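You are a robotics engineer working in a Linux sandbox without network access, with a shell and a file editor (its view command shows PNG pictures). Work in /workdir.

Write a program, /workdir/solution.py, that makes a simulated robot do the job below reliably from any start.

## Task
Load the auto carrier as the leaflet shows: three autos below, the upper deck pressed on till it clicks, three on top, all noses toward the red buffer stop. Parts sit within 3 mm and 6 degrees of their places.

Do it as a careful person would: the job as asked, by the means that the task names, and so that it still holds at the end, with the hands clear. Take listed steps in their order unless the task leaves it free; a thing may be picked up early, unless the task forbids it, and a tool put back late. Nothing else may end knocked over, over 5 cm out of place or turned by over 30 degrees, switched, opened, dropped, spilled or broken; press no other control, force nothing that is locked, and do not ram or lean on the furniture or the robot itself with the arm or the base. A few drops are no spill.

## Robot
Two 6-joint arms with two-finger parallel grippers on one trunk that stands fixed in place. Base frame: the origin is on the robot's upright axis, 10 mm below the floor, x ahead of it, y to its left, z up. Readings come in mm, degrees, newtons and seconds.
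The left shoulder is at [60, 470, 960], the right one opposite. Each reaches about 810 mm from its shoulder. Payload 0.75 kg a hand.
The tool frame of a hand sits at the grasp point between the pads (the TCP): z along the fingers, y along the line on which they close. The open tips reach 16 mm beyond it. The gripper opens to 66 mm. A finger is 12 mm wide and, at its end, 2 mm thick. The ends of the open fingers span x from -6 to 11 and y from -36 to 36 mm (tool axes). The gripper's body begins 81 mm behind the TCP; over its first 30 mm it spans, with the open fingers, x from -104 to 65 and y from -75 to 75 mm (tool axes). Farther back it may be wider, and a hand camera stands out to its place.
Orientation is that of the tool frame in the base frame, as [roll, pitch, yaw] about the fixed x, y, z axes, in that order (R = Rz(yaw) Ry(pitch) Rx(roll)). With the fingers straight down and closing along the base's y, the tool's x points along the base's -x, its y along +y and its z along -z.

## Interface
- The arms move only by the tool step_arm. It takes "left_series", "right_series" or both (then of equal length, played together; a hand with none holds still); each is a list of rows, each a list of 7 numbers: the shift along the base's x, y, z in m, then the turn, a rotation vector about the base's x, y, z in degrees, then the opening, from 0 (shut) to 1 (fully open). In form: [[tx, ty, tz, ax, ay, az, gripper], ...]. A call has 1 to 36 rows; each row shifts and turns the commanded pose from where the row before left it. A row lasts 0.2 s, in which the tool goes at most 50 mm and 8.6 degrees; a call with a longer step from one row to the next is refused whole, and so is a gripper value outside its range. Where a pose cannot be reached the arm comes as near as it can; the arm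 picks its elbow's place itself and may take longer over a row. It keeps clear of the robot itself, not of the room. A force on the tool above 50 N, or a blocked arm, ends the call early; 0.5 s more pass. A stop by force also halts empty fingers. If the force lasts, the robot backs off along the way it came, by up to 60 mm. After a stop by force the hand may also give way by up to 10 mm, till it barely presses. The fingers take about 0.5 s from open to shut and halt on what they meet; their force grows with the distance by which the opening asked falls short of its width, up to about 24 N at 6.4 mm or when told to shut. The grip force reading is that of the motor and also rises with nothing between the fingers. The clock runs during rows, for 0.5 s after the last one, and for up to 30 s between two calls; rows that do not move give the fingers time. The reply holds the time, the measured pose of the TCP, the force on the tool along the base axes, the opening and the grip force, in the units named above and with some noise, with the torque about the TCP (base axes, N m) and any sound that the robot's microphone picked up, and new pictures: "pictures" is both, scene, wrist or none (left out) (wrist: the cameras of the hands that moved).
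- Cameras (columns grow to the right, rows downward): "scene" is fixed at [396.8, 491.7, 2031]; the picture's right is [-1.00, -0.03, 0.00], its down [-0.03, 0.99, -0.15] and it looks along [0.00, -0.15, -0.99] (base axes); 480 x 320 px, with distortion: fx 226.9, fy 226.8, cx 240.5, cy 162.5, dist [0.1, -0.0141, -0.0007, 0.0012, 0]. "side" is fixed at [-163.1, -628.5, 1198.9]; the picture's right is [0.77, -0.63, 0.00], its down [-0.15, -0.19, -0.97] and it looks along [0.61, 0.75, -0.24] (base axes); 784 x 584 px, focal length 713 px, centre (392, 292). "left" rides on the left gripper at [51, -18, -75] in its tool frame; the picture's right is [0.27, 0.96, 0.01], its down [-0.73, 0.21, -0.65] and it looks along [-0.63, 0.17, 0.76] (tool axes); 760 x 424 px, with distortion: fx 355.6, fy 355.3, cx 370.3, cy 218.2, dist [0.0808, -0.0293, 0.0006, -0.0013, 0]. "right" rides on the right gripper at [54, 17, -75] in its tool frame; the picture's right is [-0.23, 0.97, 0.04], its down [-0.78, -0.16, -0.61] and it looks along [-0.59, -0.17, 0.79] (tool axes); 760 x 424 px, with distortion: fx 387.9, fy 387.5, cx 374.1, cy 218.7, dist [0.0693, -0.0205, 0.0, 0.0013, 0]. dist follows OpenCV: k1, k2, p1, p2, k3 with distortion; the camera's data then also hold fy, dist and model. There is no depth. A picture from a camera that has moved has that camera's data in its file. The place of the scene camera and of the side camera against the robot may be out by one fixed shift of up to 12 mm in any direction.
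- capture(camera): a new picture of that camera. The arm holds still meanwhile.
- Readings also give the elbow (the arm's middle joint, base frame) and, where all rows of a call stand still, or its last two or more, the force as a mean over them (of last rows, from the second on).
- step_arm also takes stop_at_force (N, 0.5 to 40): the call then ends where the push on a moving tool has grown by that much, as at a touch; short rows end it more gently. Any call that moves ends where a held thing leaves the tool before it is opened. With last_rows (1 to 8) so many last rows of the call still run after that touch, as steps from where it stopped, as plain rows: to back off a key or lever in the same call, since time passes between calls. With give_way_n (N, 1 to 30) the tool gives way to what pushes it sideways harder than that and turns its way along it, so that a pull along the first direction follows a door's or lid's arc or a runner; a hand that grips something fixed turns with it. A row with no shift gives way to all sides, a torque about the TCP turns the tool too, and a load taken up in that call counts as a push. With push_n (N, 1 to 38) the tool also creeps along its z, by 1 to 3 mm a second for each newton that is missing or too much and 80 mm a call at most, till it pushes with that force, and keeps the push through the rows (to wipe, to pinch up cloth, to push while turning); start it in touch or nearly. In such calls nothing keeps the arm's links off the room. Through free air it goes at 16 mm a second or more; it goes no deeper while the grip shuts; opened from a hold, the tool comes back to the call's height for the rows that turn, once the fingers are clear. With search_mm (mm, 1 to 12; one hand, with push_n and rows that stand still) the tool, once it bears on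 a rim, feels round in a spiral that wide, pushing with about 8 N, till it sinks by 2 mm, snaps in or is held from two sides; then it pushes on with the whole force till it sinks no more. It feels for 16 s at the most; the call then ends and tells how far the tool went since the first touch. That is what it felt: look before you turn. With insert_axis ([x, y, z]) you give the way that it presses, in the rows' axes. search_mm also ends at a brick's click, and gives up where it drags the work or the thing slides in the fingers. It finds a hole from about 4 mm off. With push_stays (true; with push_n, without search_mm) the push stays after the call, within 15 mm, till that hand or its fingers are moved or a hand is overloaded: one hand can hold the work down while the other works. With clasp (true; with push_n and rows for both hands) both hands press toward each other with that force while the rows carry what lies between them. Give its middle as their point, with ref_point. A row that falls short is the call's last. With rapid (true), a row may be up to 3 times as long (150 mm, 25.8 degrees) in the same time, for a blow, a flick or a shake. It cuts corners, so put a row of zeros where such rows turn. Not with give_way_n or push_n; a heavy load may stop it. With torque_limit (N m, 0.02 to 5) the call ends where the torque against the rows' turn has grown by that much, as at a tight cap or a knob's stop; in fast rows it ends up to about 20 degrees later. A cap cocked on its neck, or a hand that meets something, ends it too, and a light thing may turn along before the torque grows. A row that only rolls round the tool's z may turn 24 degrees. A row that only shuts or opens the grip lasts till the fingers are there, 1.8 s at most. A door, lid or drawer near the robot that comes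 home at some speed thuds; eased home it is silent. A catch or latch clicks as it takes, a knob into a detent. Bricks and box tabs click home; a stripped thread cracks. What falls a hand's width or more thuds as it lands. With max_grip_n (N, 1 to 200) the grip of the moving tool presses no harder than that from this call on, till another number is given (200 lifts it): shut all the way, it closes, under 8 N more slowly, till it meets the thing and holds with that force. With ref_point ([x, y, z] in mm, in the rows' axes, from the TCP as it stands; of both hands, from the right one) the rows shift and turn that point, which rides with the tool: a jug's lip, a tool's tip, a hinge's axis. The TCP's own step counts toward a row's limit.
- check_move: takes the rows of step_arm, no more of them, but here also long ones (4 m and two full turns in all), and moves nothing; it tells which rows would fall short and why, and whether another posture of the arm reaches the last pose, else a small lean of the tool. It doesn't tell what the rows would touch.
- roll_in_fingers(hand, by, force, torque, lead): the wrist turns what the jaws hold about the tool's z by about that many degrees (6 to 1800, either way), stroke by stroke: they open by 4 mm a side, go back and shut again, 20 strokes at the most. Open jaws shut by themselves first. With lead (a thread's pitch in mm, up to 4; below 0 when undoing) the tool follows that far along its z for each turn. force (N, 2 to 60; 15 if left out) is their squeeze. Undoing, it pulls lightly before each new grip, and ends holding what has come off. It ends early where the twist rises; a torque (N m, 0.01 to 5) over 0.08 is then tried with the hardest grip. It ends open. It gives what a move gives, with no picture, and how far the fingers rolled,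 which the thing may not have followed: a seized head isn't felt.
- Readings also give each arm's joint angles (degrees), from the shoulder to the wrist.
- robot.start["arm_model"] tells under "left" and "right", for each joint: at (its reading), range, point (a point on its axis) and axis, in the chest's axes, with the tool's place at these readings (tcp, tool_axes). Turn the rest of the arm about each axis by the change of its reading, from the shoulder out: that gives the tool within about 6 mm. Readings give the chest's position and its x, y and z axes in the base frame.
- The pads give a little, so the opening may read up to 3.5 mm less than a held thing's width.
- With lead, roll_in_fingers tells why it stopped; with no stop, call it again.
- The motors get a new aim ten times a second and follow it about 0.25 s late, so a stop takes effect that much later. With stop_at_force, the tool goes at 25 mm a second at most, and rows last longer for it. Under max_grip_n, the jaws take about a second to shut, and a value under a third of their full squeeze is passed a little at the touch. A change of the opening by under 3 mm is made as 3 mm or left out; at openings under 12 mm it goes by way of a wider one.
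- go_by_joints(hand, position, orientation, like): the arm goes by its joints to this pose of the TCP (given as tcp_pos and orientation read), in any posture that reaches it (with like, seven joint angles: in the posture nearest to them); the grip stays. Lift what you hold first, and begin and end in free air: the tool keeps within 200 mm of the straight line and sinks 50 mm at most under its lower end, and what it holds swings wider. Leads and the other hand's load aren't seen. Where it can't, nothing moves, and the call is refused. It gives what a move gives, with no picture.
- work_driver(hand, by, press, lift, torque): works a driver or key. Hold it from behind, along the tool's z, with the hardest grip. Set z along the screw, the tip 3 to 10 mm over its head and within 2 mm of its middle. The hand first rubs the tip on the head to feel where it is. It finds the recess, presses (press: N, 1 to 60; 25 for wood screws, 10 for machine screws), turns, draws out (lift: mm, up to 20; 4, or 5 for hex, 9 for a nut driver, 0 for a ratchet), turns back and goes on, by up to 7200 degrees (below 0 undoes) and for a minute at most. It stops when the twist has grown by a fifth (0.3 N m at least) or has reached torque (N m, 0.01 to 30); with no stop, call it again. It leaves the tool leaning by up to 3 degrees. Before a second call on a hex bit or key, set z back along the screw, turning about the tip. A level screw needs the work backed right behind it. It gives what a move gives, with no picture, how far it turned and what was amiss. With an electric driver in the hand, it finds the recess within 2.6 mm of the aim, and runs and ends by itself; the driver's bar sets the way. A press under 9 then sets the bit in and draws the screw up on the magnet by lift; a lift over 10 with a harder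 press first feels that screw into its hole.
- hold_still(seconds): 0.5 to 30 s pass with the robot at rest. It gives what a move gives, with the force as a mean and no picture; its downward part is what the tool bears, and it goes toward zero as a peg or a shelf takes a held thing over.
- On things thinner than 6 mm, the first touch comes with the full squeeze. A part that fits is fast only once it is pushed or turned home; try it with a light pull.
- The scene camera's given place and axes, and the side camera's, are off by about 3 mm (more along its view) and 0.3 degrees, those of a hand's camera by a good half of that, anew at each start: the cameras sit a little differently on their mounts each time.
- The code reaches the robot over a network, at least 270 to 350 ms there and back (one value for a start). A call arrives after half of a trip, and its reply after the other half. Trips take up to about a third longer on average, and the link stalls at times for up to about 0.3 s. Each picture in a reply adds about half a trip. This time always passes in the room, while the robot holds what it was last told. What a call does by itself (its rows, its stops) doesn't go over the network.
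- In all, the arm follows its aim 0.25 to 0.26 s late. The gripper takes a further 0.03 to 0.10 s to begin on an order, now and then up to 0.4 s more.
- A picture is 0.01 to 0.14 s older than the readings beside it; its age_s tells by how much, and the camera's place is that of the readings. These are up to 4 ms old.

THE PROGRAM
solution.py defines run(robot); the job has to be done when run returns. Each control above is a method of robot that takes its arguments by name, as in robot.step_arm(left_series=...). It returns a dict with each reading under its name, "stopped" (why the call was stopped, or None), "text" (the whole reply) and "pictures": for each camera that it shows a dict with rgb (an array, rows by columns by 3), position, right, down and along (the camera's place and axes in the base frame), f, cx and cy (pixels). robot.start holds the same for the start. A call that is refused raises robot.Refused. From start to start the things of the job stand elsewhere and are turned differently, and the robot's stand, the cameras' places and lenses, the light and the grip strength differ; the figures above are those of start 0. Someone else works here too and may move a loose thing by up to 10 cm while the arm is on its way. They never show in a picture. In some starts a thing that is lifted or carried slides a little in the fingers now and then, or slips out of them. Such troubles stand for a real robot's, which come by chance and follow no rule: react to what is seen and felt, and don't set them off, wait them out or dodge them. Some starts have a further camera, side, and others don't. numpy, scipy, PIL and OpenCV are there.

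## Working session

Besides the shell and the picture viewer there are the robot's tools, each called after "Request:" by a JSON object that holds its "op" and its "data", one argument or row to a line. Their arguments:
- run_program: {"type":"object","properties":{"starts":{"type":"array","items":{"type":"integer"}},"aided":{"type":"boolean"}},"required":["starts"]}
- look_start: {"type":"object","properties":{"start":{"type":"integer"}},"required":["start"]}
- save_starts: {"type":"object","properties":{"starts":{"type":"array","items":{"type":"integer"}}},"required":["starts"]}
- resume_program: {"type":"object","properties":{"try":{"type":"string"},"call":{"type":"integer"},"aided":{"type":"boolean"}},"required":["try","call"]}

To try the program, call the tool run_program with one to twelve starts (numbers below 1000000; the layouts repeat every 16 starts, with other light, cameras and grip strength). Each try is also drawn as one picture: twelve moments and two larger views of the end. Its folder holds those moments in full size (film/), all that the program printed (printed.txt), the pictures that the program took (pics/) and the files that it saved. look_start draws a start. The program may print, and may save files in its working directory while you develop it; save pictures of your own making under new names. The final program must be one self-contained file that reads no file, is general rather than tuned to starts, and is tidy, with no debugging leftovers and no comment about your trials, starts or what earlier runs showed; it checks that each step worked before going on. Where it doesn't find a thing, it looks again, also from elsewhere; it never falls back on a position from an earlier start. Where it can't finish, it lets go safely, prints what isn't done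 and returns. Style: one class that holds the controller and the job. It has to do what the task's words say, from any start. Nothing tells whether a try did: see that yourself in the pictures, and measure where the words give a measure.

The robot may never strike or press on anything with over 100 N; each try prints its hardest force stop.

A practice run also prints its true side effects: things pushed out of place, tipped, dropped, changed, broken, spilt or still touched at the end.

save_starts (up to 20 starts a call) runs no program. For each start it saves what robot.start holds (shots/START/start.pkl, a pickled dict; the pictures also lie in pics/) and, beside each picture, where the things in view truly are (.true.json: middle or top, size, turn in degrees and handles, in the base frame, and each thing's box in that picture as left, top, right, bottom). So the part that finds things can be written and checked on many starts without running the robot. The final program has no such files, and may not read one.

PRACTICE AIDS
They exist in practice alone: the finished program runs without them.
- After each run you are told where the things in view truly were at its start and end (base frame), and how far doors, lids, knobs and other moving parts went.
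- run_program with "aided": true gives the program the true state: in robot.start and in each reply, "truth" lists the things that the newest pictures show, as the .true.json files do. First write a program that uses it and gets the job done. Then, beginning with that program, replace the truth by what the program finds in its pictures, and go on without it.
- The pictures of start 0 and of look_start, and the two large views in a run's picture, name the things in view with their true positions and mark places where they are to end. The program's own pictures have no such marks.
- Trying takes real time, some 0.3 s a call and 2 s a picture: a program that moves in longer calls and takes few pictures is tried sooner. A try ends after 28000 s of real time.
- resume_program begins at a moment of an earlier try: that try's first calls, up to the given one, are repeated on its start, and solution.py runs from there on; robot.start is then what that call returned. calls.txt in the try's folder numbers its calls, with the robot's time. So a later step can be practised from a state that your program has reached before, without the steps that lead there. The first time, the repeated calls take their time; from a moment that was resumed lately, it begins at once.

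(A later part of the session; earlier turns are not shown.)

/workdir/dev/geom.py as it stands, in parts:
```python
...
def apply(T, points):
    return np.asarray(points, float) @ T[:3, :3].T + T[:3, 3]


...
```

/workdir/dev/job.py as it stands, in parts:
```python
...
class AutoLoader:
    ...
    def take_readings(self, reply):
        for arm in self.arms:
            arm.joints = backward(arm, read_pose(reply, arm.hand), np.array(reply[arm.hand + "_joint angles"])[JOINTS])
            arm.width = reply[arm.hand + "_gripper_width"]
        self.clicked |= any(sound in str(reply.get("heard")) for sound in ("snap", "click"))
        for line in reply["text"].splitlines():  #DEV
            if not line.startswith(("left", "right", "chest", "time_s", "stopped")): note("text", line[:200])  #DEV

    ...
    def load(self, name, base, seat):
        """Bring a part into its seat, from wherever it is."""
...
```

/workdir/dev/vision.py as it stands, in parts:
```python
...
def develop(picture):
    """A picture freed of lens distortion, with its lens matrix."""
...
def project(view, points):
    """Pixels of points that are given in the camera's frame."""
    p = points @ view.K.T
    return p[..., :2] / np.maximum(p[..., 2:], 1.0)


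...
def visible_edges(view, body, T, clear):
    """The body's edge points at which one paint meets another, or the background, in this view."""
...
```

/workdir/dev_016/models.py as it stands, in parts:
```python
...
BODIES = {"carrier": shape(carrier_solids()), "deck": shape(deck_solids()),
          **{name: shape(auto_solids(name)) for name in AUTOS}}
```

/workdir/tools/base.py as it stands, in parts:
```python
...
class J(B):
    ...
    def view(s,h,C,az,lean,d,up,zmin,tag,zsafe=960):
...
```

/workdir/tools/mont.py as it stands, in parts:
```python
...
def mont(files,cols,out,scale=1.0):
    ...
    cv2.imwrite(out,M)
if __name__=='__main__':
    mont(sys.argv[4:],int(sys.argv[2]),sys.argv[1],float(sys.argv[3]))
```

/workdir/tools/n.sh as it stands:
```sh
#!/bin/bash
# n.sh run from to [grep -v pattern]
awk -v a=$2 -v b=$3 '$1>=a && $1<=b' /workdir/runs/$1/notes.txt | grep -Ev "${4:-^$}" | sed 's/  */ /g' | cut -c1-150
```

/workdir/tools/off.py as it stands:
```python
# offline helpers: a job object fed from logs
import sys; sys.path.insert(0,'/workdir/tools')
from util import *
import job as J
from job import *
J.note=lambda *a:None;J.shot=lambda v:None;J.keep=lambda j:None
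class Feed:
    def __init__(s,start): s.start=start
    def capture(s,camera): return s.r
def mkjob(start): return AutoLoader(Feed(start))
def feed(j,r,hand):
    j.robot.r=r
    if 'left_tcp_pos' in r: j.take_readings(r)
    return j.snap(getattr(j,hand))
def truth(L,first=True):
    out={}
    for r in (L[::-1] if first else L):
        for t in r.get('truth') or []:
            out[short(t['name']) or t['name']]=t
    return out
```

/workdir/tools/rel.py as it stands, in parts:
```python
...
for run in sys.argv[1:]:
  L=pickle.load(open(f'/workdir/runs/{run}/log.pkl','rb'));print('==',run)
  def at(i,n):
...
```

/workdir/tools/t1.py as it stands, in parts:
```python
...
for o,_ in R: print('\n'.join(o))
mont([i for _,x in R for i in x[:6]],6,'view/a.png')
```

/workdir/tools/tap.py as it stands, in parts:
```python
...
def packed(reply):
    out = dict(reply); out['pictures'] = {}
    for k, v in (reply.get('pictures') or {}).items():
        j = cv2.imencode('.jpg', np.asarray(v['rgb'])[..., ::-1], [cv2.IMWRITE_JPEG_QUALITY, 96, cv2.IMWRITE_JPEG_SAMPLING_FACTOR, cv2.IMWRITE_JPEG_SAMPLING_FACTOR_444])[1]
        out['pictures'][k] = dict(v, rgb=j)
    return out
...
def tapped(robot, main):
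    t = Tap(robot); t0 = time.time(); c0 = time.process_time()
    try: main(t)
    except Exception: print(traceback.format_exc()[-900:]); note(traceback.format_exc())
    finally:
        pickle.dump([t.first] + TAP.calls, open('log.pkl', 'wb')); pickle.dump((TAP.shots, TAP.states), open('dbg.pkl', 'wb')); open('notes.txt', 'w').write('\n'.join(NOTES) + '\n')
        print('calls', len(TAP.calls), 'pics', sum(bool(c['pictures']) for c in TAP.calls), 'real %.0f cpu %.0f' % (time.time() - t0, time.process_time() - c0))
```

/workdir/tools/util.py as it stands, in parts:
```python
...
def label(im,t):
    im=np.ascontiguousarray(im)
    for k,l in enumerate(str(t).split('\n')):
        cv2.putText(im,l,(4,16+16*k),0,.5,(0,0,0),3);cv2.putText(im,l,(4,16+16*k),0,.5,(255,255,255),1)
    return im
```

Request:
{"op": "run_program", "data": {
  "starts": [32,35,39,42,33,37,38,40],
  "aided": true
}}

```text
start 32: the program ran to its end; ended at 710 s after 310 calls; force stops 0; side effects: none; picture: runs/017_start32/film.png
truly, at the start (base frame, mm): auto carrier middle [455.0, 221.0, 833.0], turned -134.0 degrees; red model coupe middle [410.0, -77.0, 824.0], turned -50.0 degrees; teal model wagon middle [473.0, -16.0, 824.0], turned -115.0 degrees; yellow model pickup middle [403.0, -151.0, 824.0], turned 82.0 degrees; blue model van middle [441.0, -182.0, 824.0], turned 70.0 degrees; white model coupe middle [391.0, 33.0, 822.0], turned -70.0 degrees; orange model wagon middle [478.0, 52.0, 822.0], turned -48.0 degrees; upper deck middle [544.0, -156.0, 830.0], turned -71.0 degrees; board of autos middle [468.0, -82.0, 813.0], turned -81.0 degrees; sliding door of the long model boxcar middle [603.0, 300.0, 842.0], slid to 0.0 (shut 0.0, open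 24.0); model auto transporter middle [681.0, -150.0, 910.0], turned -74.0 degrees; long model boxcar middle [619.0, 303.0, 838.0], turned -79.0 degrees
truly, at the end (base frame, mm): auto carrier middle [454.0, 221.0, 833.0], turned -135.0 degrees; red model coupe middle [508.0, 276.0, 859.0], turned -135.0 degrees; teal model wagon middle [454.0, 221.0, 858.0], turned -136.0 degrees; yellow model pickup middle [400.0, 166.0, 857.0], turned -135.0 degrees; blue model van middle [508.0, 276.0, 883.0], turned -134.0 degrees; white model coupe middle [454.0, 221.0, 882.0], turned -134.0 degrees; orange model wagon middle [399.0, 166.0, 881.0], turned -135.0 degrees; upper deck middle [454.0, 221.0, 863.0], turned -135.0 degrees; sliding door of the long model boxcar middle [603.0, 300.0, 842.0], slid to 0.0 (shut 0.0, open 24.0); long model boxcar middle [619.0, 303.0, 838.0], turned -79.0 degrees; roofwalk model boxcar middle [658.0, 295.0, 838.0], turned -79.0 degrees; brake end truck of the long model boxcar middle [606.0, 365.0, 819.0], turned to 0.0 degrees (shut -15.0, open 15.0); heavily chipped model boxcar middle [695.0, 303.0, 837.0], turned -79.0 degrees; green craft mat middle [706.0, 311.0, 811.0], turned -79.0 degrees; lightly chipped model boxcar middle [734.0, 310.0, 840.0], turned -81.0 degrees; paint-stained mixing cup middle [677.0, 404.0, 829.0], turned -79.0 degrees
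truly, parts that move: sliding door of the long model boxcar slides from 0 (shut) to 24 (open) mm: 0 at the start, 0 to 0 on the way, 0 at the end; brake end truck of the long model boxcar turns from -15 (shut) to 15 (open) degrees: 0 at the start, 0 to 0 on the way, 0 at the end; tweezer leg turns from 0 (shut) to 3 (open) degrees: -0 at the start, -0 to -0 on the way, -0 at the end; plain end truck of the long model boxcar turns from -15 (shut) to 15 (open) degrees: 0 at the start, 0 to 0 on the way, 0 at the end; outer brake end wheelset of the long model boxcar turns from 0 (shut) to 360 (open) degrees: 0 at the start, 0 to 0 on the way, 0 at the end; outer plain end wheelset of the long model boxcar turns from 0 (shut) to 360 (open) degrees: 0 at the start, 0 to 0 on the way, 0 at the end; inner brake end wheelset of the long model boxcar turns from 0 (shut) to 360 (open) degrees: 0 at the start, 0 to 0 on the way, 0 at the end; outer plain end wheelset of the roofwalk model box turns from 0 (shut) to 360 (open) degrees: 0 at the start, 0 to 0 on the way, 0 at the end
ch
    guesses = [guess for z in heights for guess in likely_poses(
                                                   ~~~~~~~~~~~~^
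        view, BODIES[name], np.append(last[:2, 3], z), radius, self.scale, 3 if side else 4, side)]
        ^^^^^^^^^^^^^^^^^^^^^^^^^^^^^^^^^^^^^^^^^^^^^^^^^^^^^^^^^^^^^^^^^^^^^^^^^^^^^^^^^^^^^^^^^^
  File "solution.py", line 355, in likely_poses
    lines = grain(3 * turned)
  File "solution.py", line 372, in grain
    field = np.dstack([(x * x - y * y).sum(2), 2 * (x * y).sum(2)]) / (1 + (x * x + y * y).sum(2, keepdims=True))
                       ~~~~~~~~~~~~~~~~~~~^^^
    return umr_sum(a, axis, dtype, out, keepdims, initial, where)
numpy.exceptions.AxisError: axis 2 is out of bounds for array of dimension 2

calls 310 pics 85 real 800 cpu 112

start 35: the program ran to its end; ended at 465 s after 198 calls; force stops 0; side effects: none; picture: runs/017_start35/film.png
truly, at the start (base frame, mm): auto carrier middle [518.0, 285.0, 813.0], turned -75.0 degrees; red model coupe middle [480.0, 1.0, 807.0], turned -75.0 degrees; teal model wagon middle [489.0, -140.0, 807.0], turned -83.0 degrees; yellow model pickup middle [566.0, -90.0, 807.0], turned 6.0 degrees; blue model van middle [484.0, -66.0, 807.0], turned -32.0 degrees; white model coupe middle [544.0, -194.0, 807.0], turned -177.0 degrees; orange model wagon middle [529.0, -30.0, 807.0], turned 98.0 degrees; upper deck middle [625.0, -61.0, 812.0], turned 99.0 degrees; board of autos middle [558.0, -93.0, 796.0], turned -86.0 degrees; sliding door of the long model boxcar middle [656.0, 280.0, 826.0], slid to -0.0 (shut 0.0, open 25.0); long model boxcar middle [672.0, 284.0, 823.0], turned -75.0 degrees; plain end truck of the long model boxcar middle [689.0, 220.0, 803.0], turned to 0.0 degrees (shut -15.0, open 15.0)
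truly, at the end (base frame, mm): auto carrier middle [518.0, 285.0, 813.0], turned -75.0 degrees; red model coupe middle [500.0, 355.0, 836.0], turned -75.0 degrees; teal model wagon middle [518.0, 285.0, 836.0], turned -74.0 degrees; yellow model pickup middle [538.0, 216.0, 836.0], turned -74.0 degrees; blue model van middle [483.0, -66.0, 807.0], turned -32.0 degrees; white model coupe middle [543.0, -194.0, 807.0], turned -177.0 degrees; orange model wagon middle [529.0, -30.0, 807.0], turned 97.0 degrees; upper deck middle [653.0, -60.0, 810.0], turned 94.0 degrees; board of autos middle [558.0, -93.0, 796.0], turned -86.0 degrees; model auto transporter middle [778.0, -193.0, 894.0], turned -106.0 degrees; painting stand middle [778.0, -193.0, 855.0], turned -106.0 degrees; tweezer leg middle [783.0, -13.0, 798.0], turned to -0.0 degrees (shut 0.0, open 3.0); steel tweezers middle [791.0, -14.0, 794.0], turned 171.0 degrees; rod tube stopper middle [773.0, 80.0, 801.0], turned 106.0 degrees; resin floor casting middle [928.0, -175.0, 795.0], turned -97.0 degrees; blue round brush middle [787.0, 122.0, 799.0], turned 19.0 degrees
truly, parts that move: sliding door of the long model boxcar slides from 0 (shut) to 25 (open) mm: -0 at the start, -0 to -0 on the way, -0 at the end; plain end truck of the long model boxcar turns from -15 (shut) to 15 (open) degrees: 0 at the start, 0 to 0 on the way, 0 at the end; brake end truck of the long model boxcar turns from -15 (shut) to 15 (open) degrees: 0 at the start, 0 to 0 on the way, 0 at the end; tweezer leg turns from 0 (shut) to 3 (open) degrees: -0 at the start, -0 to -0 on the way, -0 at the end; outer brake end wheelset of the long model boxcar turns from 0 (shut) to 360 (open) degrees: 0 at the start, 0 to 0 on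 the way, 0 at the end; inner brake end wheelset of the long model boxcar turns from 0 (shut) to 360 (open) degrees: 0.1 at the start, 0.1 to 0.1 on the way, 0.1 at the end
ch
    guesses = [guess for z in heights for guess in likely_poses(
                                                   ~~~~~~~~~~~~^
        view, BODIES[name], np.append(last[:2, 3], z), radius, self.scale, 3 if side else 4, side)]
        ^^^^^^^^^^^^^^^^^^^^^^^^^^^^^^^^^^^^^^^^^^^^^^^^^^^^^^^^^^^^^^^^^^^^^^^^^^^^^^^^^^^^^^^^^^
  File "solution.py", line 355, in likely_poses
    lines = grain(3 * turned)
  File "solution.py", line 372, in grain
    field = np.dstack([(x * x - y * y).sum(2), 2 * (x * y).sum(2)]) / (1 + (x * x + y * y).sum(2, keepdims=True))
                       ~~~~~~~~~~~~~~~~~~~^^^
    return umr_sum(a, axis, dtype, out, keepdims, initial, where)
numpy.exceptions.AxisError: axis 2 is out of bounds for array of dimension 2

calls 198 pics 57 real 513 cpu 88

start 39: the program ran to its end; ended at 407 s after 159 calls; force stops 0; side effects: none; picture: runs/017_start39/film.png
truly, at the start (base frame, mm): auto carrier middle [447.0, 225.0, 815.0], turned 107.0 degrees; red model coupe middle [465.0, -250.0, 809.0], turned -124.0 degrees; orange model wagon middle [405.0, -58.0, 809.0], turned -69.0 degrees; yellow model pickup middle [464.0, -49.0, 809.0], turned 91.0 degrees; blue model van middle [473.0, -153.0, 809.0], turned -89.0 degrees; white model coupe middle [400.0, -228.0, 809.0], turned 130.0 degrees; teal model wagon middle [420.0, -135.0, 809.0], turned -82.0 degrees; upper deck middle [543.0, -175.0, 814.0], turned 104.0 degrees; board of autos middle [474.0, -145.0, 798.0], turned -87.0 degrees; sliding door of the long model boxcar middle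 [608.0, 191.0, 827.0], slid to 0.0 (shut 0.0, open 25.0); long model boxcar middle [624.0, 193.0, 823.0], turned -82.0 degrees; brake end truck of the long model boxcar middle [615.0, 256.0, 804.0], turned to -0.0 degrees (shut -15.0, open 15.0); plain end truck of the long model boxcar middle [633.0, 130.0, 804.0], turned to 0.0 degrees (shut -15.0, open 15.0); model auto transporter middle [686.0, -279.0, 896.0], turned -123.0 degrees; tweezer leg middle [671.0, -123.0, 800.0], turned to -0.0 degrees (shut 0.0, open 3.0); roofwalk model boxcar middle [663.0, 183.0, 824.0], turned -82.0 degrees
truly, at the end (base frame, mm): auto carrier middle [447.0, 225.0, 815.0], turned 107.0 degrees; red model coupe middle [467.0, 156.0, 838.0], turned 107.0 degrees; orange model wagon middle [446.0, 224.0, 838.0], turned 108.0 degrees; yellow model pickup middle [426.0, 294.0, 838.0], turned 108.0 degrees; blue model van middle [473.0, -153.0, 809.0], turned -89.0 degrees; white model coupe middle [400.0, -228.0, 809.0], turned 130.0 degrees; teal model wagon middle [420.0, -135.0, 809.0], turned -82.0 degrees; upper deck middle [543.0, -175.0, 814.0], turned 104.0 degrees; board of autos middle [474.0, -145.0, 798.0], turned -87.0 degrees; auto carrier leaflet middle [382.0, 613.0, 917.0], turned -76.0 degrees; model auto transporter middle [686.0, -279.0, 896.0], turned -123.0 degrees; sliding door of the long model boxcar middle [608.0, 191.0, 827.0], slid to 0.0 (shut 0.0, open 25.0)
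truly, parts that move: sliding door of the long model boxcar slides from 0 (shut) to 25 (open) mm: 0 at the start, 0 to 0 on the way, 0 at the end; brake end truck of the long model boxcar turns from -15 (shut) to 15 (open) degrees: -0 at the start, -0 to -0 on the way, -0 at the end; plain end truck of the long model boxcar turns from -15 (shut) to 15 (open) degrees: 0 at the start, 0 to 0 on the way, 0 at the end; tweezer leg turns from 0 (shut) to 3 (open) degrees: -0 at the start, -0 to -0 on the way, -0 at the end; outer plain end wheelset of the long model boxcar turns from 0 (shut) to 360 (open) degrees: 0 at the start, 0 to 0 on the way, 0 at the end; inner brake end wheelset of the long model boxcar turns from 0 (shut) to 360 (open) degrees: 0 at the start, 0 to 0 on the way, 0 at the end; outer brake end wheelset of the long model boxcar turns from 0 (shut) to 360 (open) degrees: 0 at the start, 0 to 0 on the way, 0 at the end; inner plain end wheelset of the long model boxcar turns from 0 (shut) to 360 (open) degrees: 0 at the start, 0 to 0 on the way, 0 at the end
Stopped, as the autos do not stay in their bays on the carrier. Not done: the autos below, the upper deck, the autos on top.
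calls 159 pics 48 real 457 cpu 94

start 42: the program ran to its end; ended at 721 s after 304 calls; force stops 0; side effects: none; picture: runs/017_start42/film.png
truly, at the start (base frame, mm): auto carrier middle [501.0, 160.0, 822.0], turned 38.0 degrees; red model coupe middle [470.0, -294.0, 815.0], turned -31.0 degrees; orange model wagon middle [466.0, -203.0, 815.0], turned 110.0 degrees; yellow model pickup middle [534.0, -268.0, 815.0], turned -89.0 degrees; blue model van middle [476.0, -75.0, 815.0], turned 133.0 degrees; white model coupe middle [525.0, -145.0, 815.0], turned -73.0 degrees; teal model wagon middle [438.0, -116.0, 815.0], turned -61.0 degrees; upper deck middle [578.0, -192.0, 820.0], turned 93.0 degrees
truly, at the end (base frame, mm): auto carrier middle [503.0, 159.0, 822.0], turned 38.0 degrees; red model coupe middle [446.0, 115.0, 845.0], turned 38.0 degrees; orange model wagon middle [503.0, 159.0, 846.0], turned 38.0 degrees; yellow model pickup middle [559.0, 203.0, 846.0], turned 38.0 degrees; blue model van middle [446.0, 115.0, 867.0], turned 38.0 degrees; white model coupe middle [503.0, 158.0, 868.0], turned 38.0 degrees; teal model wagon middle [560.0, 202.0, 869.0], turned 37.0 degrees; upper deck middle [503.0, 159.0, 850.0], turned -142.0 degrees; sliding door of the long model boxcar middle [660.0, 172.0, 834.0], slid to 0.0 (shut 0.0, open 25.0); long model boxcar middle [676.0, 174.0, 831.0], turned -84.0 degrees; brake end truck of the long model boxcar middle [669.0, 240.0, 810.0], turned to -0.0 degrees (shut -15.0, open 15.0); outer brake end wheelset of the long model boxcar middle [668.0, 249.0, 809.0], turned to 0.0 degrees (shut 0.0, open 360.0); plain end truck of the long model boxcar middle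 [683.0, 108.0, 810.0], turned to -0.0 degrees (shut -15.0, open 15.0); roofwalk model boxcar middle [714.0, 163.0, 829.0], turned -84.0 degrees; heavily chipped model boxcar middle [752.0, 168.0, 830.0], turned -84.0 degrees; paint-stained mixing cup middle [742.0, 269.0, 820.0], turned -84.0 degrees
truly, parts that move: sliding door of the long model boxcar slides from 0 (shut) to 25 (open) mm: -0 at the start, -0 to -0 on the way, 0 at the end; brake end truck of the long model boxcar turns from -15 (shut) to 15 (open) degrees: -0 at the start, -0 to -0 on the way, -0 at the end; plain end truck of the long model boxcar turns from -15 (shut) to 15 (open) degrees: 0 at the start, 0 to 0 on the way, -0 at the end; tweezer leg turns from 0 (shut) to 3 (open) degrees: -0 at the start, -0 to -0 on the way, -0 at the end; outer plain end wheelset of the long model boxcar turns from 0 (shut) to 360 (open) degrees: 0 at the start, 0 to 0.2 on the way, 0.2 at the end; inner plain end wheelset of the long model boxcar turns from 0 (shut) to 360 (open) degrees: 0 at the start, -0.1 to 0.1 on the way, 0.1 at the end; outer brake end wheelset of the long model boxcar turns from 0 (shut) to 360 (open) degrees: -0.1 at the start, -0.1 to 0 on the way, 0 at the end; outer plain end wheelset of the roofwalk model box turns from 0 (shut) to 360 (open) degrees: 0.1 at the start, 0.1 to 0.2 on the way, 0.2 at the end
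ch
    guesses = [guess for z in heights for guess in likely_poses(
                                                   ~~~~~~~~~~~~^
        view, BODIES[name], np.append(last[:2, 3], z), radius, self.scale, 3 if side else 4, side)]
        ^^^^^^^^^^^^^^^^^^^^^^^^^^^^^^^^^^^^^^^^^^^^^^^^^^^^^^^^^^^^^^^^^^^^^^^^^^^^^^^^^^^^^^^^^^
  File "solution.py", line 355, in likely_poses
    lines = grain(3 * turned)
  File "solution.py", line 372, in grain
    field = np.dstack([(x * x - y * y).sum(2), 2 * (x * y).sum(2)]) / (1 + (x * x + y * y).sum(2, keepdims=True))
                       ~~~~~~~~~~~~~~~~~~~^^^
    return umr_sum(a, axis, dtype, out, keepdims, initial, where)
numpy.exceptions.AxisError: axis 2 is out of bounds for array of dimension 2

calls 304 pics 83 real 769 cpu 104

start 33: the program ran to its end; ended at 335 s after 124 calls; force stops 0; side effects: none; picture: runs/017_start33/film.png
truly, at the start (base frame, mm): auto carrier middle [538.0, 337.0, 824.0], turned -103.0 degrees; red model coupe middle [411.0, -3.0, 819.0], turned -16.0 degrees; orange model wagon middle [432.0, 76.0, 819.0], turned 78.0 degrees; yellow model pickup middle [384.0, 60.0, 819.0], turned 95.0 degrees; blue model van middle [379.0, -56.0, 819.0], turned 66.0 degrees; white model coupe middle [411.0, -155.0, 819.0], turned -172.0 degrees; teal model wagon middle [453.0, -122.0, 819.0], turned -15.0 degrees; upper deck middle [500.0, 0.0, 823.0], turned 93.0 degrees; board of autos middle [439.0, -27.0, 808.0], turned -85.0 degrees; sliding door of the long model boxcar middle [655.0, 284.0, 838.0], slid to 0.0 (shut 0.0, open 25.0); model auto transporter middle [608.0, -166.0, 898.0], turned -104.0 degrees; long model boxcar middle [671.0, 282.0, 834.0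], turned -97.0 degrees; plain end truck of the long model boxcar middle [664.0, 219.0, 815.0], turned to 0.0 degrees (shut -15.0, open 15.0); roofwalk model boxcar middle [706.0, 263.0, 834.0], turned -97.0 degrees; brake end truck of the long model boxcar middle [678.0, 346.0, 815.0], turned to -0.0 degrees (shut -15.0, open 15.0); painting stand middle [608.0, -166.0, 862.0], turned -104.0 degrees
truly, at the end (base frame, mm): auto carrier middle [538.0, 337.0, 824.0], turned -103.0 degrees; red model coupe middle [553.0, 403.0, 846.0], turned -103.0 degrees; orange model wagon middle [538.0, 337.0, 846.0], turned -103.0 degrees; yellow model pickup middle [523.0, 272.0, 846.0], turned -103.0 degrees; blue model van middle [380.0, -57.0, 819.0], turned 65.0 degrees; white model coupe middle [412.0, -156.0, 819.0], turned -173.0 degrees; teal model wagon middle [454.0, -123.0, 819.0], turned -16.0 degrees; upper deck middle [501.0, -1.0, 823.0], turned 93.0 degrees; model auto transporter middle [608.0, -166.0, 898.0], turned -104.0 degrees; kit box lid middle [574.0, -489.0, 853.0], turned -77.0 degrees; kit box middle [574.0, -489.0, 834.0], turned -77.0 degrees; board of autos middle [441.0, -28.0, 808.0], turned -86.0 degrees; painting stand middle [608.0, -166.0, 862.0], turned -104.0 degrees
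truly, parts that move: sliding door of the long model boxcar slides from 0 (shut) to 25 (open) mm: 0 at the start, 0 to 0 on the way, 0 at the end; plain end truck of the long model boxcar turns from -15 (shut) to 15 (open) degrees: 0 at the start, 0 to 0 on the way, 0 at the end; brake end truck of the long model boxcar turns from -15 (shut) to 15 (open) degrees: -0 at the start, -0 to -0 on the way, -0 at the end; tweezer leg turns from 0 (shut) to 3 (open) degrees: -0 at the start, -0 to -0 on the way, -0 at the end; outer plain end wheelset of the long model boxcar turns from 0 (shut) to 360 (open) degrees: 0 at the start, 0 to 0 on the way, 0 at the end; inner brake end wheelset of the long model boxcar turns from 0 (shut) to 360 (open) degrees: 0 at the start, 0 to 0 on the way, 0 at the end; outer brake end wheelset of the long model boxcar turns from 0 (shut) to 360 (open) degrees: 0 at the start, 0 to 0 on the way, 0 at the end; outer plain end wheelset of the heavily chipped mo turns from 0 (shut) to 360 (open) degrees: 0 at the start, 0 to 0 on the way, 0 at the end
Stopped, as the autos do not stay in their bays on the carrier. Not done: the autos below, the upper deck, the autos on top.
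calls 124 pics 42 real 417 cpu 117

start 37: the program ran to its end; ended at 362 s after 134 calls; force stops 0; side effects: carrier deck is still touched; picture: runs/017_start37/film.png
truly, at the start (base frame, mm): auto carrier middle [474.0, 223.0, 825.0], turned 145.0 degrees; red model coupe middle [483.0, -235.0, 819.0], turned 53.0 degrees; teal model wagon middle [512.0, -25.0, 819.0], turned -22.0 degrees; yellow model pickup middle [442.0, -6.0, 819.0], turned 152.0 degrees; blue model van middle [515.0, -109.0, 819.0], turned 38.0 degrees; white model coupe middle [541.0, -164.0, 819.0], turned 4.0 degrees; orange model wagon middle [470.0, -165.0, 819.0], turned -138.0 degrees; upper deck middle [587.0, -83.0, 824.0], turned 99.0 degrees; board of autos middle [529.0, -93.0, 807.0], turned -81.0 degrees; sliding door of the long model boxcar middle [640.0, 281.0, 837.0], slid to 0.0 (shut 0.0, open 25.0); long model boxcar middle [656.0, 284.0, 833.0], turned -78.0 degrees; plain end truck of the long model boxcar middle [669.0, 221.0, 814.0], turned to 0.0 degrees (shut -15.0, open 15.0); brake end truck of the long model boxcar middle [642.0, 347.0, 814.0], turned to 0.0 degrees (shut -15.0, open 15.0); roofwalk model boxcar middle [695.0, 277.0, 833.0], turned -78.0 degrees; heavily chipped model boxcar middle [732.0, 285.0, 833.0], turned -78.0 degrees; paint-stained mixing cup middle [713.0, 385.0, 824.0], turned -79.0 degrees
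truly, at the end (base frame, mm): auto carrier middle [474.0, 223.0, 825.0], turned 145.0 degrees; red model coupe middle [532.0, 182.0, 848.0], turned 145.0 degrees; teal model wagon middle [474.0, 223.0, 848.0], turned 145.0 degrees; yellow model pickup middle [415.0, 263.0, 847.0], turned 145.0 degrees; blue model van middle [516.0, -108.0, 819.0], turned 38.0 degrees; white model coupe middle [541.0, -164.0, 819.0], turned 4.0 degrees; orange model wagon middle [470.0, -165.0, 819.0], turned -138.0 degrees; upper deck middle [402.0, 0.0, 862.0], turned 90.0 degrees; board of autos middle [529.0, -93.0, 807.0], turned -80.0 degrees; tweezer leg middle [723.0, 0.0, 809.0], turned to -0.0 degrees (shut 0.0, open 3.0); plain end truck of the long model boxcar middle [669.0, 221.0, 814.0], turned to 0.0 degrees (shut -15.0, open 15.0); inner plain end wheelset of the long model boxcar middle [667.0, 230.0, 813.0], turned to 0.0 degrees (shut 0.0, open 360.0); sliding door of the long model boxcar middle [640.0, 281.0, 837.0], slid to 0.0 (shut 0.0, open 25.0); rod tube stopper middle [744.0, 76.0, 813.0], turned -38.0 degrees; steel tweezers middle [731.0, -2.0, 806.0], turned 168.0 degrees; long model boxcar middle [656.0, 284.0, 833.0], turned -78.0 degrees
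truly, parts that move: sliding door of the long model boxcar slides from 0 (shut) to 25 (open) mm: 0 at the start, 0 to 0 on the way, 0 at the end; plain end truck of the long model boxcar turns from -15 (shut) to 15 (open) degrees: 0 at the start, 0 to 0 on the way, 0 at the end; brake end truck of the long model boxcar turns from -15 (shut) to 15 (open) degrees: 0 at the start, 0 to 0 on the way, 0 at the end; tweezer leg turns from 0 (shut) to 3 (open) degrees: -0 at the start, -0 to -0 on the way, -0 at the end; inner plain end wheelset of the long model boxcar turns from 0 (shut) to 360 (open) degrees: 0 at the start, 0 to 0 on the way, 0 at the end; outer plain end wheelset of the long model boxcar turns from 0 (shut) to 360 (open) degrees: 0 at the start, 0 to 0 on the way, 0 at the end
ch
    guesses = [guess for z in heights for guess in likely_poses(
                                                   ~~~~~~~~~~~~^
        view, BODIES[name], np.append(last[:2, 3], z), radius, self.scale, 3 if side else 4, side)]
        ^^^^^^^^^^^^^^^^^^^^^^^^^^^^^^^^^^^^^^^^^^^^^^^^^^^^^^^^^^^^^^^^^^^^^^^^^^^^^^^^^^^^^^^^^^
  File "solution.py", line 355, in likely_poses
    lines = grain(3 * turned)
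  File "solution.py", line 372, in grain
    field = np.dstack([(x * x - y * y).sum(2), 2 * (x * y).sum(2)]) / (1 + (x * x + y * y).sum(2, keepdims=True))
                       ~~~~~~~~~~~~~~~~~~~^^^
    return umr_sum(a, axis, dtype, out, keepdims, initial, where)
numpy.exceptions.AxisError: axis 2 is out of bounds for array of dimension 2

calls 134 pics 40 real 417 cpu 84

start 38: the program ran to its end; ended at 1192 s after 392 calls; force stops 0; side effects: none; picture: runs/017_start38/film.png
truly, at the start (base frame, mm): auto carrier middle [417.0, 370.0, 819.0], turned -152.0 degrees; red model coupe middle [495.0, -68.0, 813.0], turned 77.0 degrees; teal model wagon middle [415.0, -118.0, 811.0], turned -14.0 degrees; yellow model pickup middle [498.0, -133.0, 813.0], turned -163.0 degrees; blue model van middle [448.0, 44.0, 813.0], turned -150.0 degrees; white model coupe middle [512.0, 41.0, 813.0], turned 72.0 degrees; orange model wagon middle [437.0, -56.0, 813.0], turned -177.0 degrees; upper deck middle [567.0, -37.0, 817.0], turned 93.0 degrees; board of autos middle [504.0, -60.0, 802.0], turned -93.0 degrees; sliding door of the long model boxcar middle [591.0, 372.0, 832.0], slid to 0.0 (shut 0.0, open 25.0); long model boxcar middle [606.0, 375.0, 829.0], turned -77.0 degrees; model auto transporter middle [695.0, -176.0, 893.0], turned -106.0 degrees; plain end truck of the long model boxcar middle [621.0, 311.0, 809.0], turned to 0.0 degrees (shut -15.0, open 15.0); tweezer leg middle [690.0, 47.0, 804.0], turned to -0.0 degrees (shut 0.0, open 3.0); roofwalk model boxcar middle [646.0, 369.0, 828.0], turned -78.0 degrees; brake end truck of the long model boxcar middle [592.0, 439.0, 809.0], turned to 0.0 degrees (shut -15.0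, open 15.0)
truly, at the end (base frame, mm): auto carrier middle [417.0, 370.0, 819.0], turned -152.0 degrees; red model coupe middle [476.0, 401.0, 842.0], turned -152.0 degrees; teal model wagon middle [416.0, 370.0, 842.0], turned -152.0 degrees; yellow model pickup middle [357.0, 337.0, 841.0], turned -152.0 degrees; blue model van middle [448.0, 44.0, 813.0], turned -150.0 degrees; white model coupe middle [512.0, 41.0, 813.0], turned 72.0 degrees; orange model wagon middle [437.0, -56.0, 813.0], turned -177.0 degrees; upper deck middle [416.0, 370.0, 847.0], turned 28.0 degrees; sliding door of the long model boxcar middle [591.0, 372.0, 832.0], slid to 0.0 (shut 0.0, open 25.0); board of autos middle [504.0, -60.0, 802.0], turned -93.0 degrees; long model boxcar middle [606.0, 375.0, 829.0], turned -77.0 degrees; plain end truck of the long model boxcar middle [621.0, 311.0, 809.0], turned to 0.0 degrees (shut -15.0, open 15.0); model auto transporter middle [695.0, -176.0, 893.0], turned -106.0 degrees
truly, parts that move: sliding door of the long model boxcar slides from 0 (shut) to 25 (open) mm: 0 at the start, 0 to 0 on the way, 0 at the end; plain end truck of the long model boxcar turns from -15 (shut) to 15 (open) degrees: 0 at the start, 0 to 0 on the way, 0 at the end; tweezer leg turns from 0 (shut) to 3 (open) degrees: -0 at the start, -0 to -0 on the way, -0 at the end; brake end truck of the long model boxcar turns from -15 (shut) to 15 (open) degrees: 0 at the start, 0 to 0 on the way, 0 at the end; inner brake end wheelset of the long model boxcar turns from 0 (shut) to 360 (open) degrees: 0 at the start, 0 to 0 on the way, 0 at the end; outer brake end wheelset of the long model boxcar turns from 0 (shut) to 360 (open) degrees: 0 at the start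, 0 to 0 on the way, 0 at the end
Stopped, as the deck could not be put in its place. Not done: the upper deck, the autos on top.
calls 392 pics 137 real 1586 cpu 387

start 40: the program ran to its end; ended at 435 s after 169 calls; force stops 0; side effects: none; picture: runs/017_start40/film.png
truly, at the start (base frame, mm): auto carrier middle [393.0, 156.0, 827.0], turned 97.0 degrees; red model coupe middle [424.0, -280.0, 820.0], turned 97.0 degrees; orange model wagon middle [447.0, -172.0, 820.0], turned 125.0 degrees; yellow model pickup middle [468.0, -263.0, 820.0], turned 99.0 degrees; blue model van middle [356.0, -119.0, 820.0], turned 114.0 degrees; white model coupe middle [358.0, -202.0, 820.0], turned 121.0 degrees; teal model wagon middle [482.0, -77.0, 820.0], turned 161.0 degrees; upper deck middle [517.0, -227.0, 826.0], turned -81.0 degrees; board of autos middle [440.0, -189.0, 809.0], turned -76.0 degrees; sliding door of the long model boxcar middle [577.0, 170.0, 839.0], slid to -0.0 (shut 0.0, open 25.0); long model boxcar middle [593.0, 172.0, 835.0], turned -85.0 degrees; plain end truck of the long model boxcar middle [599.0, 106.0, 815.0], turned to 0.0 degrees (shut -15.0, open 15.0); brake end truck of the long model boxcar middle [587.0, 237.0, 815.0], turned to -0.0 degrees (shut -15.0, open 15.0); roofwalk model boxcar middle [631.0, 160.0, 836.0], turned -85.0 degrees; heavily chipped model boxcar middle [669.0, 164.0, 834.0], turned -85.0 degrees; model auto transporter middle [641.0, -309.0, 902.0], turned -90.0 degrees
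truly, at the end (base frame, mm): auto carrier middle [393.0, 156.0, 827.0], turned 97.0 degrees; red model coupe middle [402.0, 79.0, 852.0], turned 97.0 degrees; orange model wagon middle [392.0, 156.0, 852.0], turned 97.0 degrees; yellow model pickup middle [384.0, 233.0, 852.0], turned 97.0 degrees; blue model van middle [357.0, -117.0, 821.0], turned 115.0 degrees; white model coupe middle [360.0, -200.0, 821.0], turned 121.0 degrees; teal model wagon middle [484.0, -76.0, 821.0], turned 160.0 degrees; upper deck middle [520.0, -225.0, 826.0], turned -81.0 degrees; board of autos middle [444.0, -186.0, 809.0], turned -76.0 degrees; model auto transporter middle [641.0, -309.0, 902.0], turned -90.0 degrees; auto carrier leaflet middle [353.0, 607.0, 936.0], turned -83.0 degrees; painting stand middle [641.0, -309.0, 864.0], turned -90.0 degrees; sliding door of the long model boxcar middle [577.0, 170.0, 839.0], slid to -0.0 (shut 0.0, open 25.0); long model boxcar middle [593.0, 172.0, 835.0], turned -85.0 degrees; mixing cup middle [507.0, 549.0, 822.0], turned -99.0 degrees
truly, parts that move: sliding door of the long model boxcar slides from 0 (shut) to 25 (open) mm: -0 at the start, -0 to -0 on the way, -0 at the end; plain end truck of the long model boxcar turns from -15 (shut) to 15 (open) degrees: 0 at the start, 0 to 0 on the way, 0 at the end; brake end truck of the long model boxcar turns from -15 (shut) to 15 (open) degrees: -0 at the start, -0 to -0 on the way, -0 at the end; tweezer leg turns from 0 (shut) to 3 (open) degrees: -0 at the start, -0 to -0 on the way, -0 at the end; outer plain end wheelset of the long model boxcar turns from 0 (shut) to 360 (open) degrees: 0 at the start, 0 to 0 on the way, 0 at the end; outer plain end wheelset of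 the roofwalk model box turns from 0 (shut) to 360 (open) degrees: 0 at the start, 0 to 0 on the way, 0 at the end; inner brake end wheelset of the long model boxcar turns from 0 (shut) to 360 (open) degrees: 0 at the start, 0 to 0 on the way, 0 at the end; outer brake end wheelset of the long model boxcar turns from 0 (shut) to 360 (open) degrees: 0 at the start, 0 to 0 on the way, 0 at the end
Stopped, as the autos do not stay in their bays on the carrier. Not done: the autos below, the upper deck, the autos on top.
calls 169 pics 50 real 489 cpu 106
```

```bash
cd /workdir; sed -i 's/print(traceback.format_exc()\[-900:\])/print(traceback.format_exc()[-90:])/' tools/tap.py; for s in 32 35 39 42 33 37 38 40; do echo "== $s"; grep SETBACK runs/017_start$s/notes.txt | cut -c1-70 | head -4; done; tools/n.sh 017_start33 112 122 drive; cat > tools/dv.py <<'EOF'
# dv.py RUN:call ... : pictures of a try with the fits drawn in -> view/a.png
import sys; sys.path.insert(0,'/workdir/tools')
from off import *
_c={}
def logs(run):
    if run not in _c: _c[run]=(pickle.load(open(f'runs/{run}/log.pkl','rb')),*pickle.load(open(f'runs/{run}/dbg.pkl','rb')))
    return _c[run]
def reply(run,i):
    r=logs(run)[0][i]
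    return dict(r,pictures={k:dict(v,rgb=np.ascontiguousarray(cv2.imdecode(v['rgb'],1)[...,::-1])) for k,v in r['pictures'].items()})
def state(run,i):
    L,sh,st=logs(run);k=max(k for k in st if k<=i);j=mkjob(reply(run,0));j.__dict__.update(pickle.loads(st[k]));return j
def view_of(j,run,i):
    L=logs(run)[0];j.take_readings(next(r for r in L[i::-1] if 'left_tcp_pos' in r));return feed(j,reply(run,i),list(L[i]['pictures'])[0])
def drawn(view,fits,k=1,crop=False,gain=1.4):
    im=cv2.resize(np.clip(view.rgb[...,::-1]*gain,0,255).astype(np.uint8),None,fx=k,fy=k,interpolation=cv2.INTER_CUBIC);A=[]
    for n,(name,T) in enumerate(fits):
        px=(project(view,apply(T,visible_edges(view,BODIES[name],T,view.clear).spots))+.5)*k-.5;A.append(px)
        for p in px: cv2.circle(im,(int(round(p[0])),int(round(p[1]))),1 if k>1.5 else 0,[(0,255,0),(255,0,255),(255,255,0),(0,0,255)][n%4],-1)
    if crop and A and len(np.vstack(A)):
        A=np.vstack(A);a=np.maximum(A.min(0)-25,0).astype(int);b=(A.max(0)+25).astype(int);im=im[a[1]:b[1],a[0]:b[0]].copy()
    return im
def runname(a): return a if '_' in a else sorted(glob.glob(f'runs/*_start{a}'))[-1][5:]
if __name__=='__main__':
    ims=[];k=float(os.environ.get('K',1));os.system('rm -f view/a.png')
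    for a in sys.argv[1:]:
        run,cs=a.split(':');run=runname(run)
        for c in map(int,cs.split(',')):
            v=develop(list(reply(run,c)['pictures'].values())[0]);ims.append(label(drawn(v,logs(run)[1][c][1],k,k>1),f'{run[9:]}:{c}'))
    cv2.imwrite('view/a.png',mont(ims,int(os.environ.get('C',2))))
EOF
cat tools/mont.py
```

```text
== 32
222 SETBACK the blue van is not where it was
226 SETBACK the blue van is not where it was put
279 SETBACK the orange wagon is not where it was
== 35
182 SETBACK the red coupe is not where it was put
195 SETBACK the fingers missed the deck
== 39
69 SETBACK the orange wagon has slipped out of the fingers
142 SETBACK the carrier is not where it was put
146 SETBACK the carrier is not where it was put
150 SETBACK the carrier is not where it was put
== 42
76 SETBACK the orange wagon is not where it was
123 SETBACK the yellow pickup is not where it was
== 33
99 SETBACK the yellow pickup is not where it was put
103 SETBACK the yellow pickup is not where it was put
107 SETBACK the yellow pickup is not where it was put
111 SETBACK the yellow pickup is not where it was put
== 37
== 38
241 SETBACK the carrier is not where it was
254 SETBACK the carrier is not to be seen
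266 SETBACK the carrier is not to be seen
279 SETBACK the carrier is not to be seen
== 40
152 SETBACK the red coupe is not where it was put
156 SETBACK the red coupe is not where it was put
160 SETBACK the red coupe is not where it was put
164 SETBACK the red coupe is not where it was put
113 see yellow 26 0.58 0.51 110 [522. 270. 840.] 
113 seated? yellow [ 0.09 -0.09 4.02 5.02 1.01 -0.65]
113 seated? yellow [ 0.09 -0.09 4.02 5.02 1.01 -0.65]
115 see carrier 18 0.43 0.67 197 [-0.32 -2.14 0.87 1.46 -1.27 -0.24] 
115 see red 2 0.73 0.70 101 [-0.39 1.23 1.32 5.07 1.26 1.03] 
115 see orange 34 0.69 0.57 312 [ 0.25 0.52 0.16 1.49 -0.61 -0.28] 
115 see yellow 34 0.45 0.53 121 [0.63 1.78 0.67 0.98 3.06 0.28] 
115 SETBACK the yellow pickup is not where it was put
115 PRINT Setback: the yellow pickup is not where it was put.
117 see yellow 26 0.61 0.53 105 [522. 270. 839.] 
117 seated? yellow [ 0.1 0.03 2.73 4.33 0.4 -0.2 ]
117 seated? yellow [ 0.1 0.03 2.73 4.33 0.4 -0.2 ]
119 see carrier 18 0.41 0.69 172 [ 0.04 -1.91 0.71 1.27 -1.04 -0.15] 
119 see red 2 0.71 0.70 97 [ 0.93 0.34 1.93 3.63 -1.48 -0.65] 
119 see orange 34 0.70 0.56 314 [ 0.56 0.41 0.14 1.82 -1.15 -0.35] 
119 see yellow 34 0.44 0.53 118 [ 0.65 1.64 1. 1.35 1.71 -0.17] 
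119 SETBACK the yellow pickup is not where it was put
119 PRINT Setback: the yellow pickup is not where it was put.
121 see yellow 28 0.59 0.54 110 [522. 270. 840.] 
121 seated? yellow [ 0.04 -0.06 4.14 3.6 1.08 -0.48]
121 seated? yellow [ 0.04 -0.06 4.14 3.6 1.08 -0.48]
import sys,cv2,numpy as np
def mont(files,cols,out,scale=1.0):
    ims=[cv2.imread(f) if isinstance(f,str) else f for f in files]
    ims=[cv2.resize(i,None,fx=scale,fy=scale,interpolation=cv2.INTER_AREA if scale<1 else cv2.INTER_CUBIC) for i in ims]
    h=max(i.shape[0] for i in ims);w=max(i.shape[1] for i in ims)
    rows=(len(ims)+cols-1)//cols
    M=np.zeros((rows*h,cols*w,3),np.uint8)
    for k,i in enumerate(ims):
        M[k//cols*h:k//cols*h+i.shape[0],k%cols*w:k%cols*w+i.shape[1]]=i
    cv2.imwrite(out,M)
if __name__=='__main__':
    mont(sys.argv[4:],int(sys.argv[2]),sys.argv[1],float(sys.argv[3]))
```

```bash
cd /workdir; export OMP_NUM_THREADS=1 OPENBLAS_NUM_THREADS=1; sed -i "s|cv2.imwrite('view/a.png',mont(ims,int(os.environ.get('C',2))))|mont(ims,int(os.environ.get('C',2)),'view/a.png')|" tools/dv.py; tools/n.sh 017_start39 142 142 drive;tools/n.sh 017_start40 152 152 drive; tools/n.sh 017_start38 241 241 drive; tools/n.sh 017_start38 243 246 drive; python3 tools/dv.py 33:115 39:142 40:152 38:241
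```

```text
142 see carrier 5 0.35 0.67 118 [-0.97 0.79 1.66 0.36 -0.61 0. ] 
142 SETBACK the carrier is not where it was put
142 PRINT Setback: the carrier is not where it was put.
152 see carrier 18 0.45 0.64 216 [-0.61 -0.3 0.47 -0.12 -0.17 -0.04] 
152 see red 9 0.41 0.47 111 [ 2.18 18.12 14.68 11.1 -40.75 -174.08] 
152 SETBACK the red coupe is not where it was put
152 PRINT Setback: the red coupe is not where it was put.
241 hold 1 0.74 0.81 233 [-0.4 -0.27 -0.43 -0.68 -0.45 -0.02]
241 see carrier 1 0.12 0.16 24 [-0.47 -0.34 -0.57 -0.13 0.24 1.18] 
241 SETBACK the carrier is not where it was
241 PRINT Setback: the carrier is not where it was.
```

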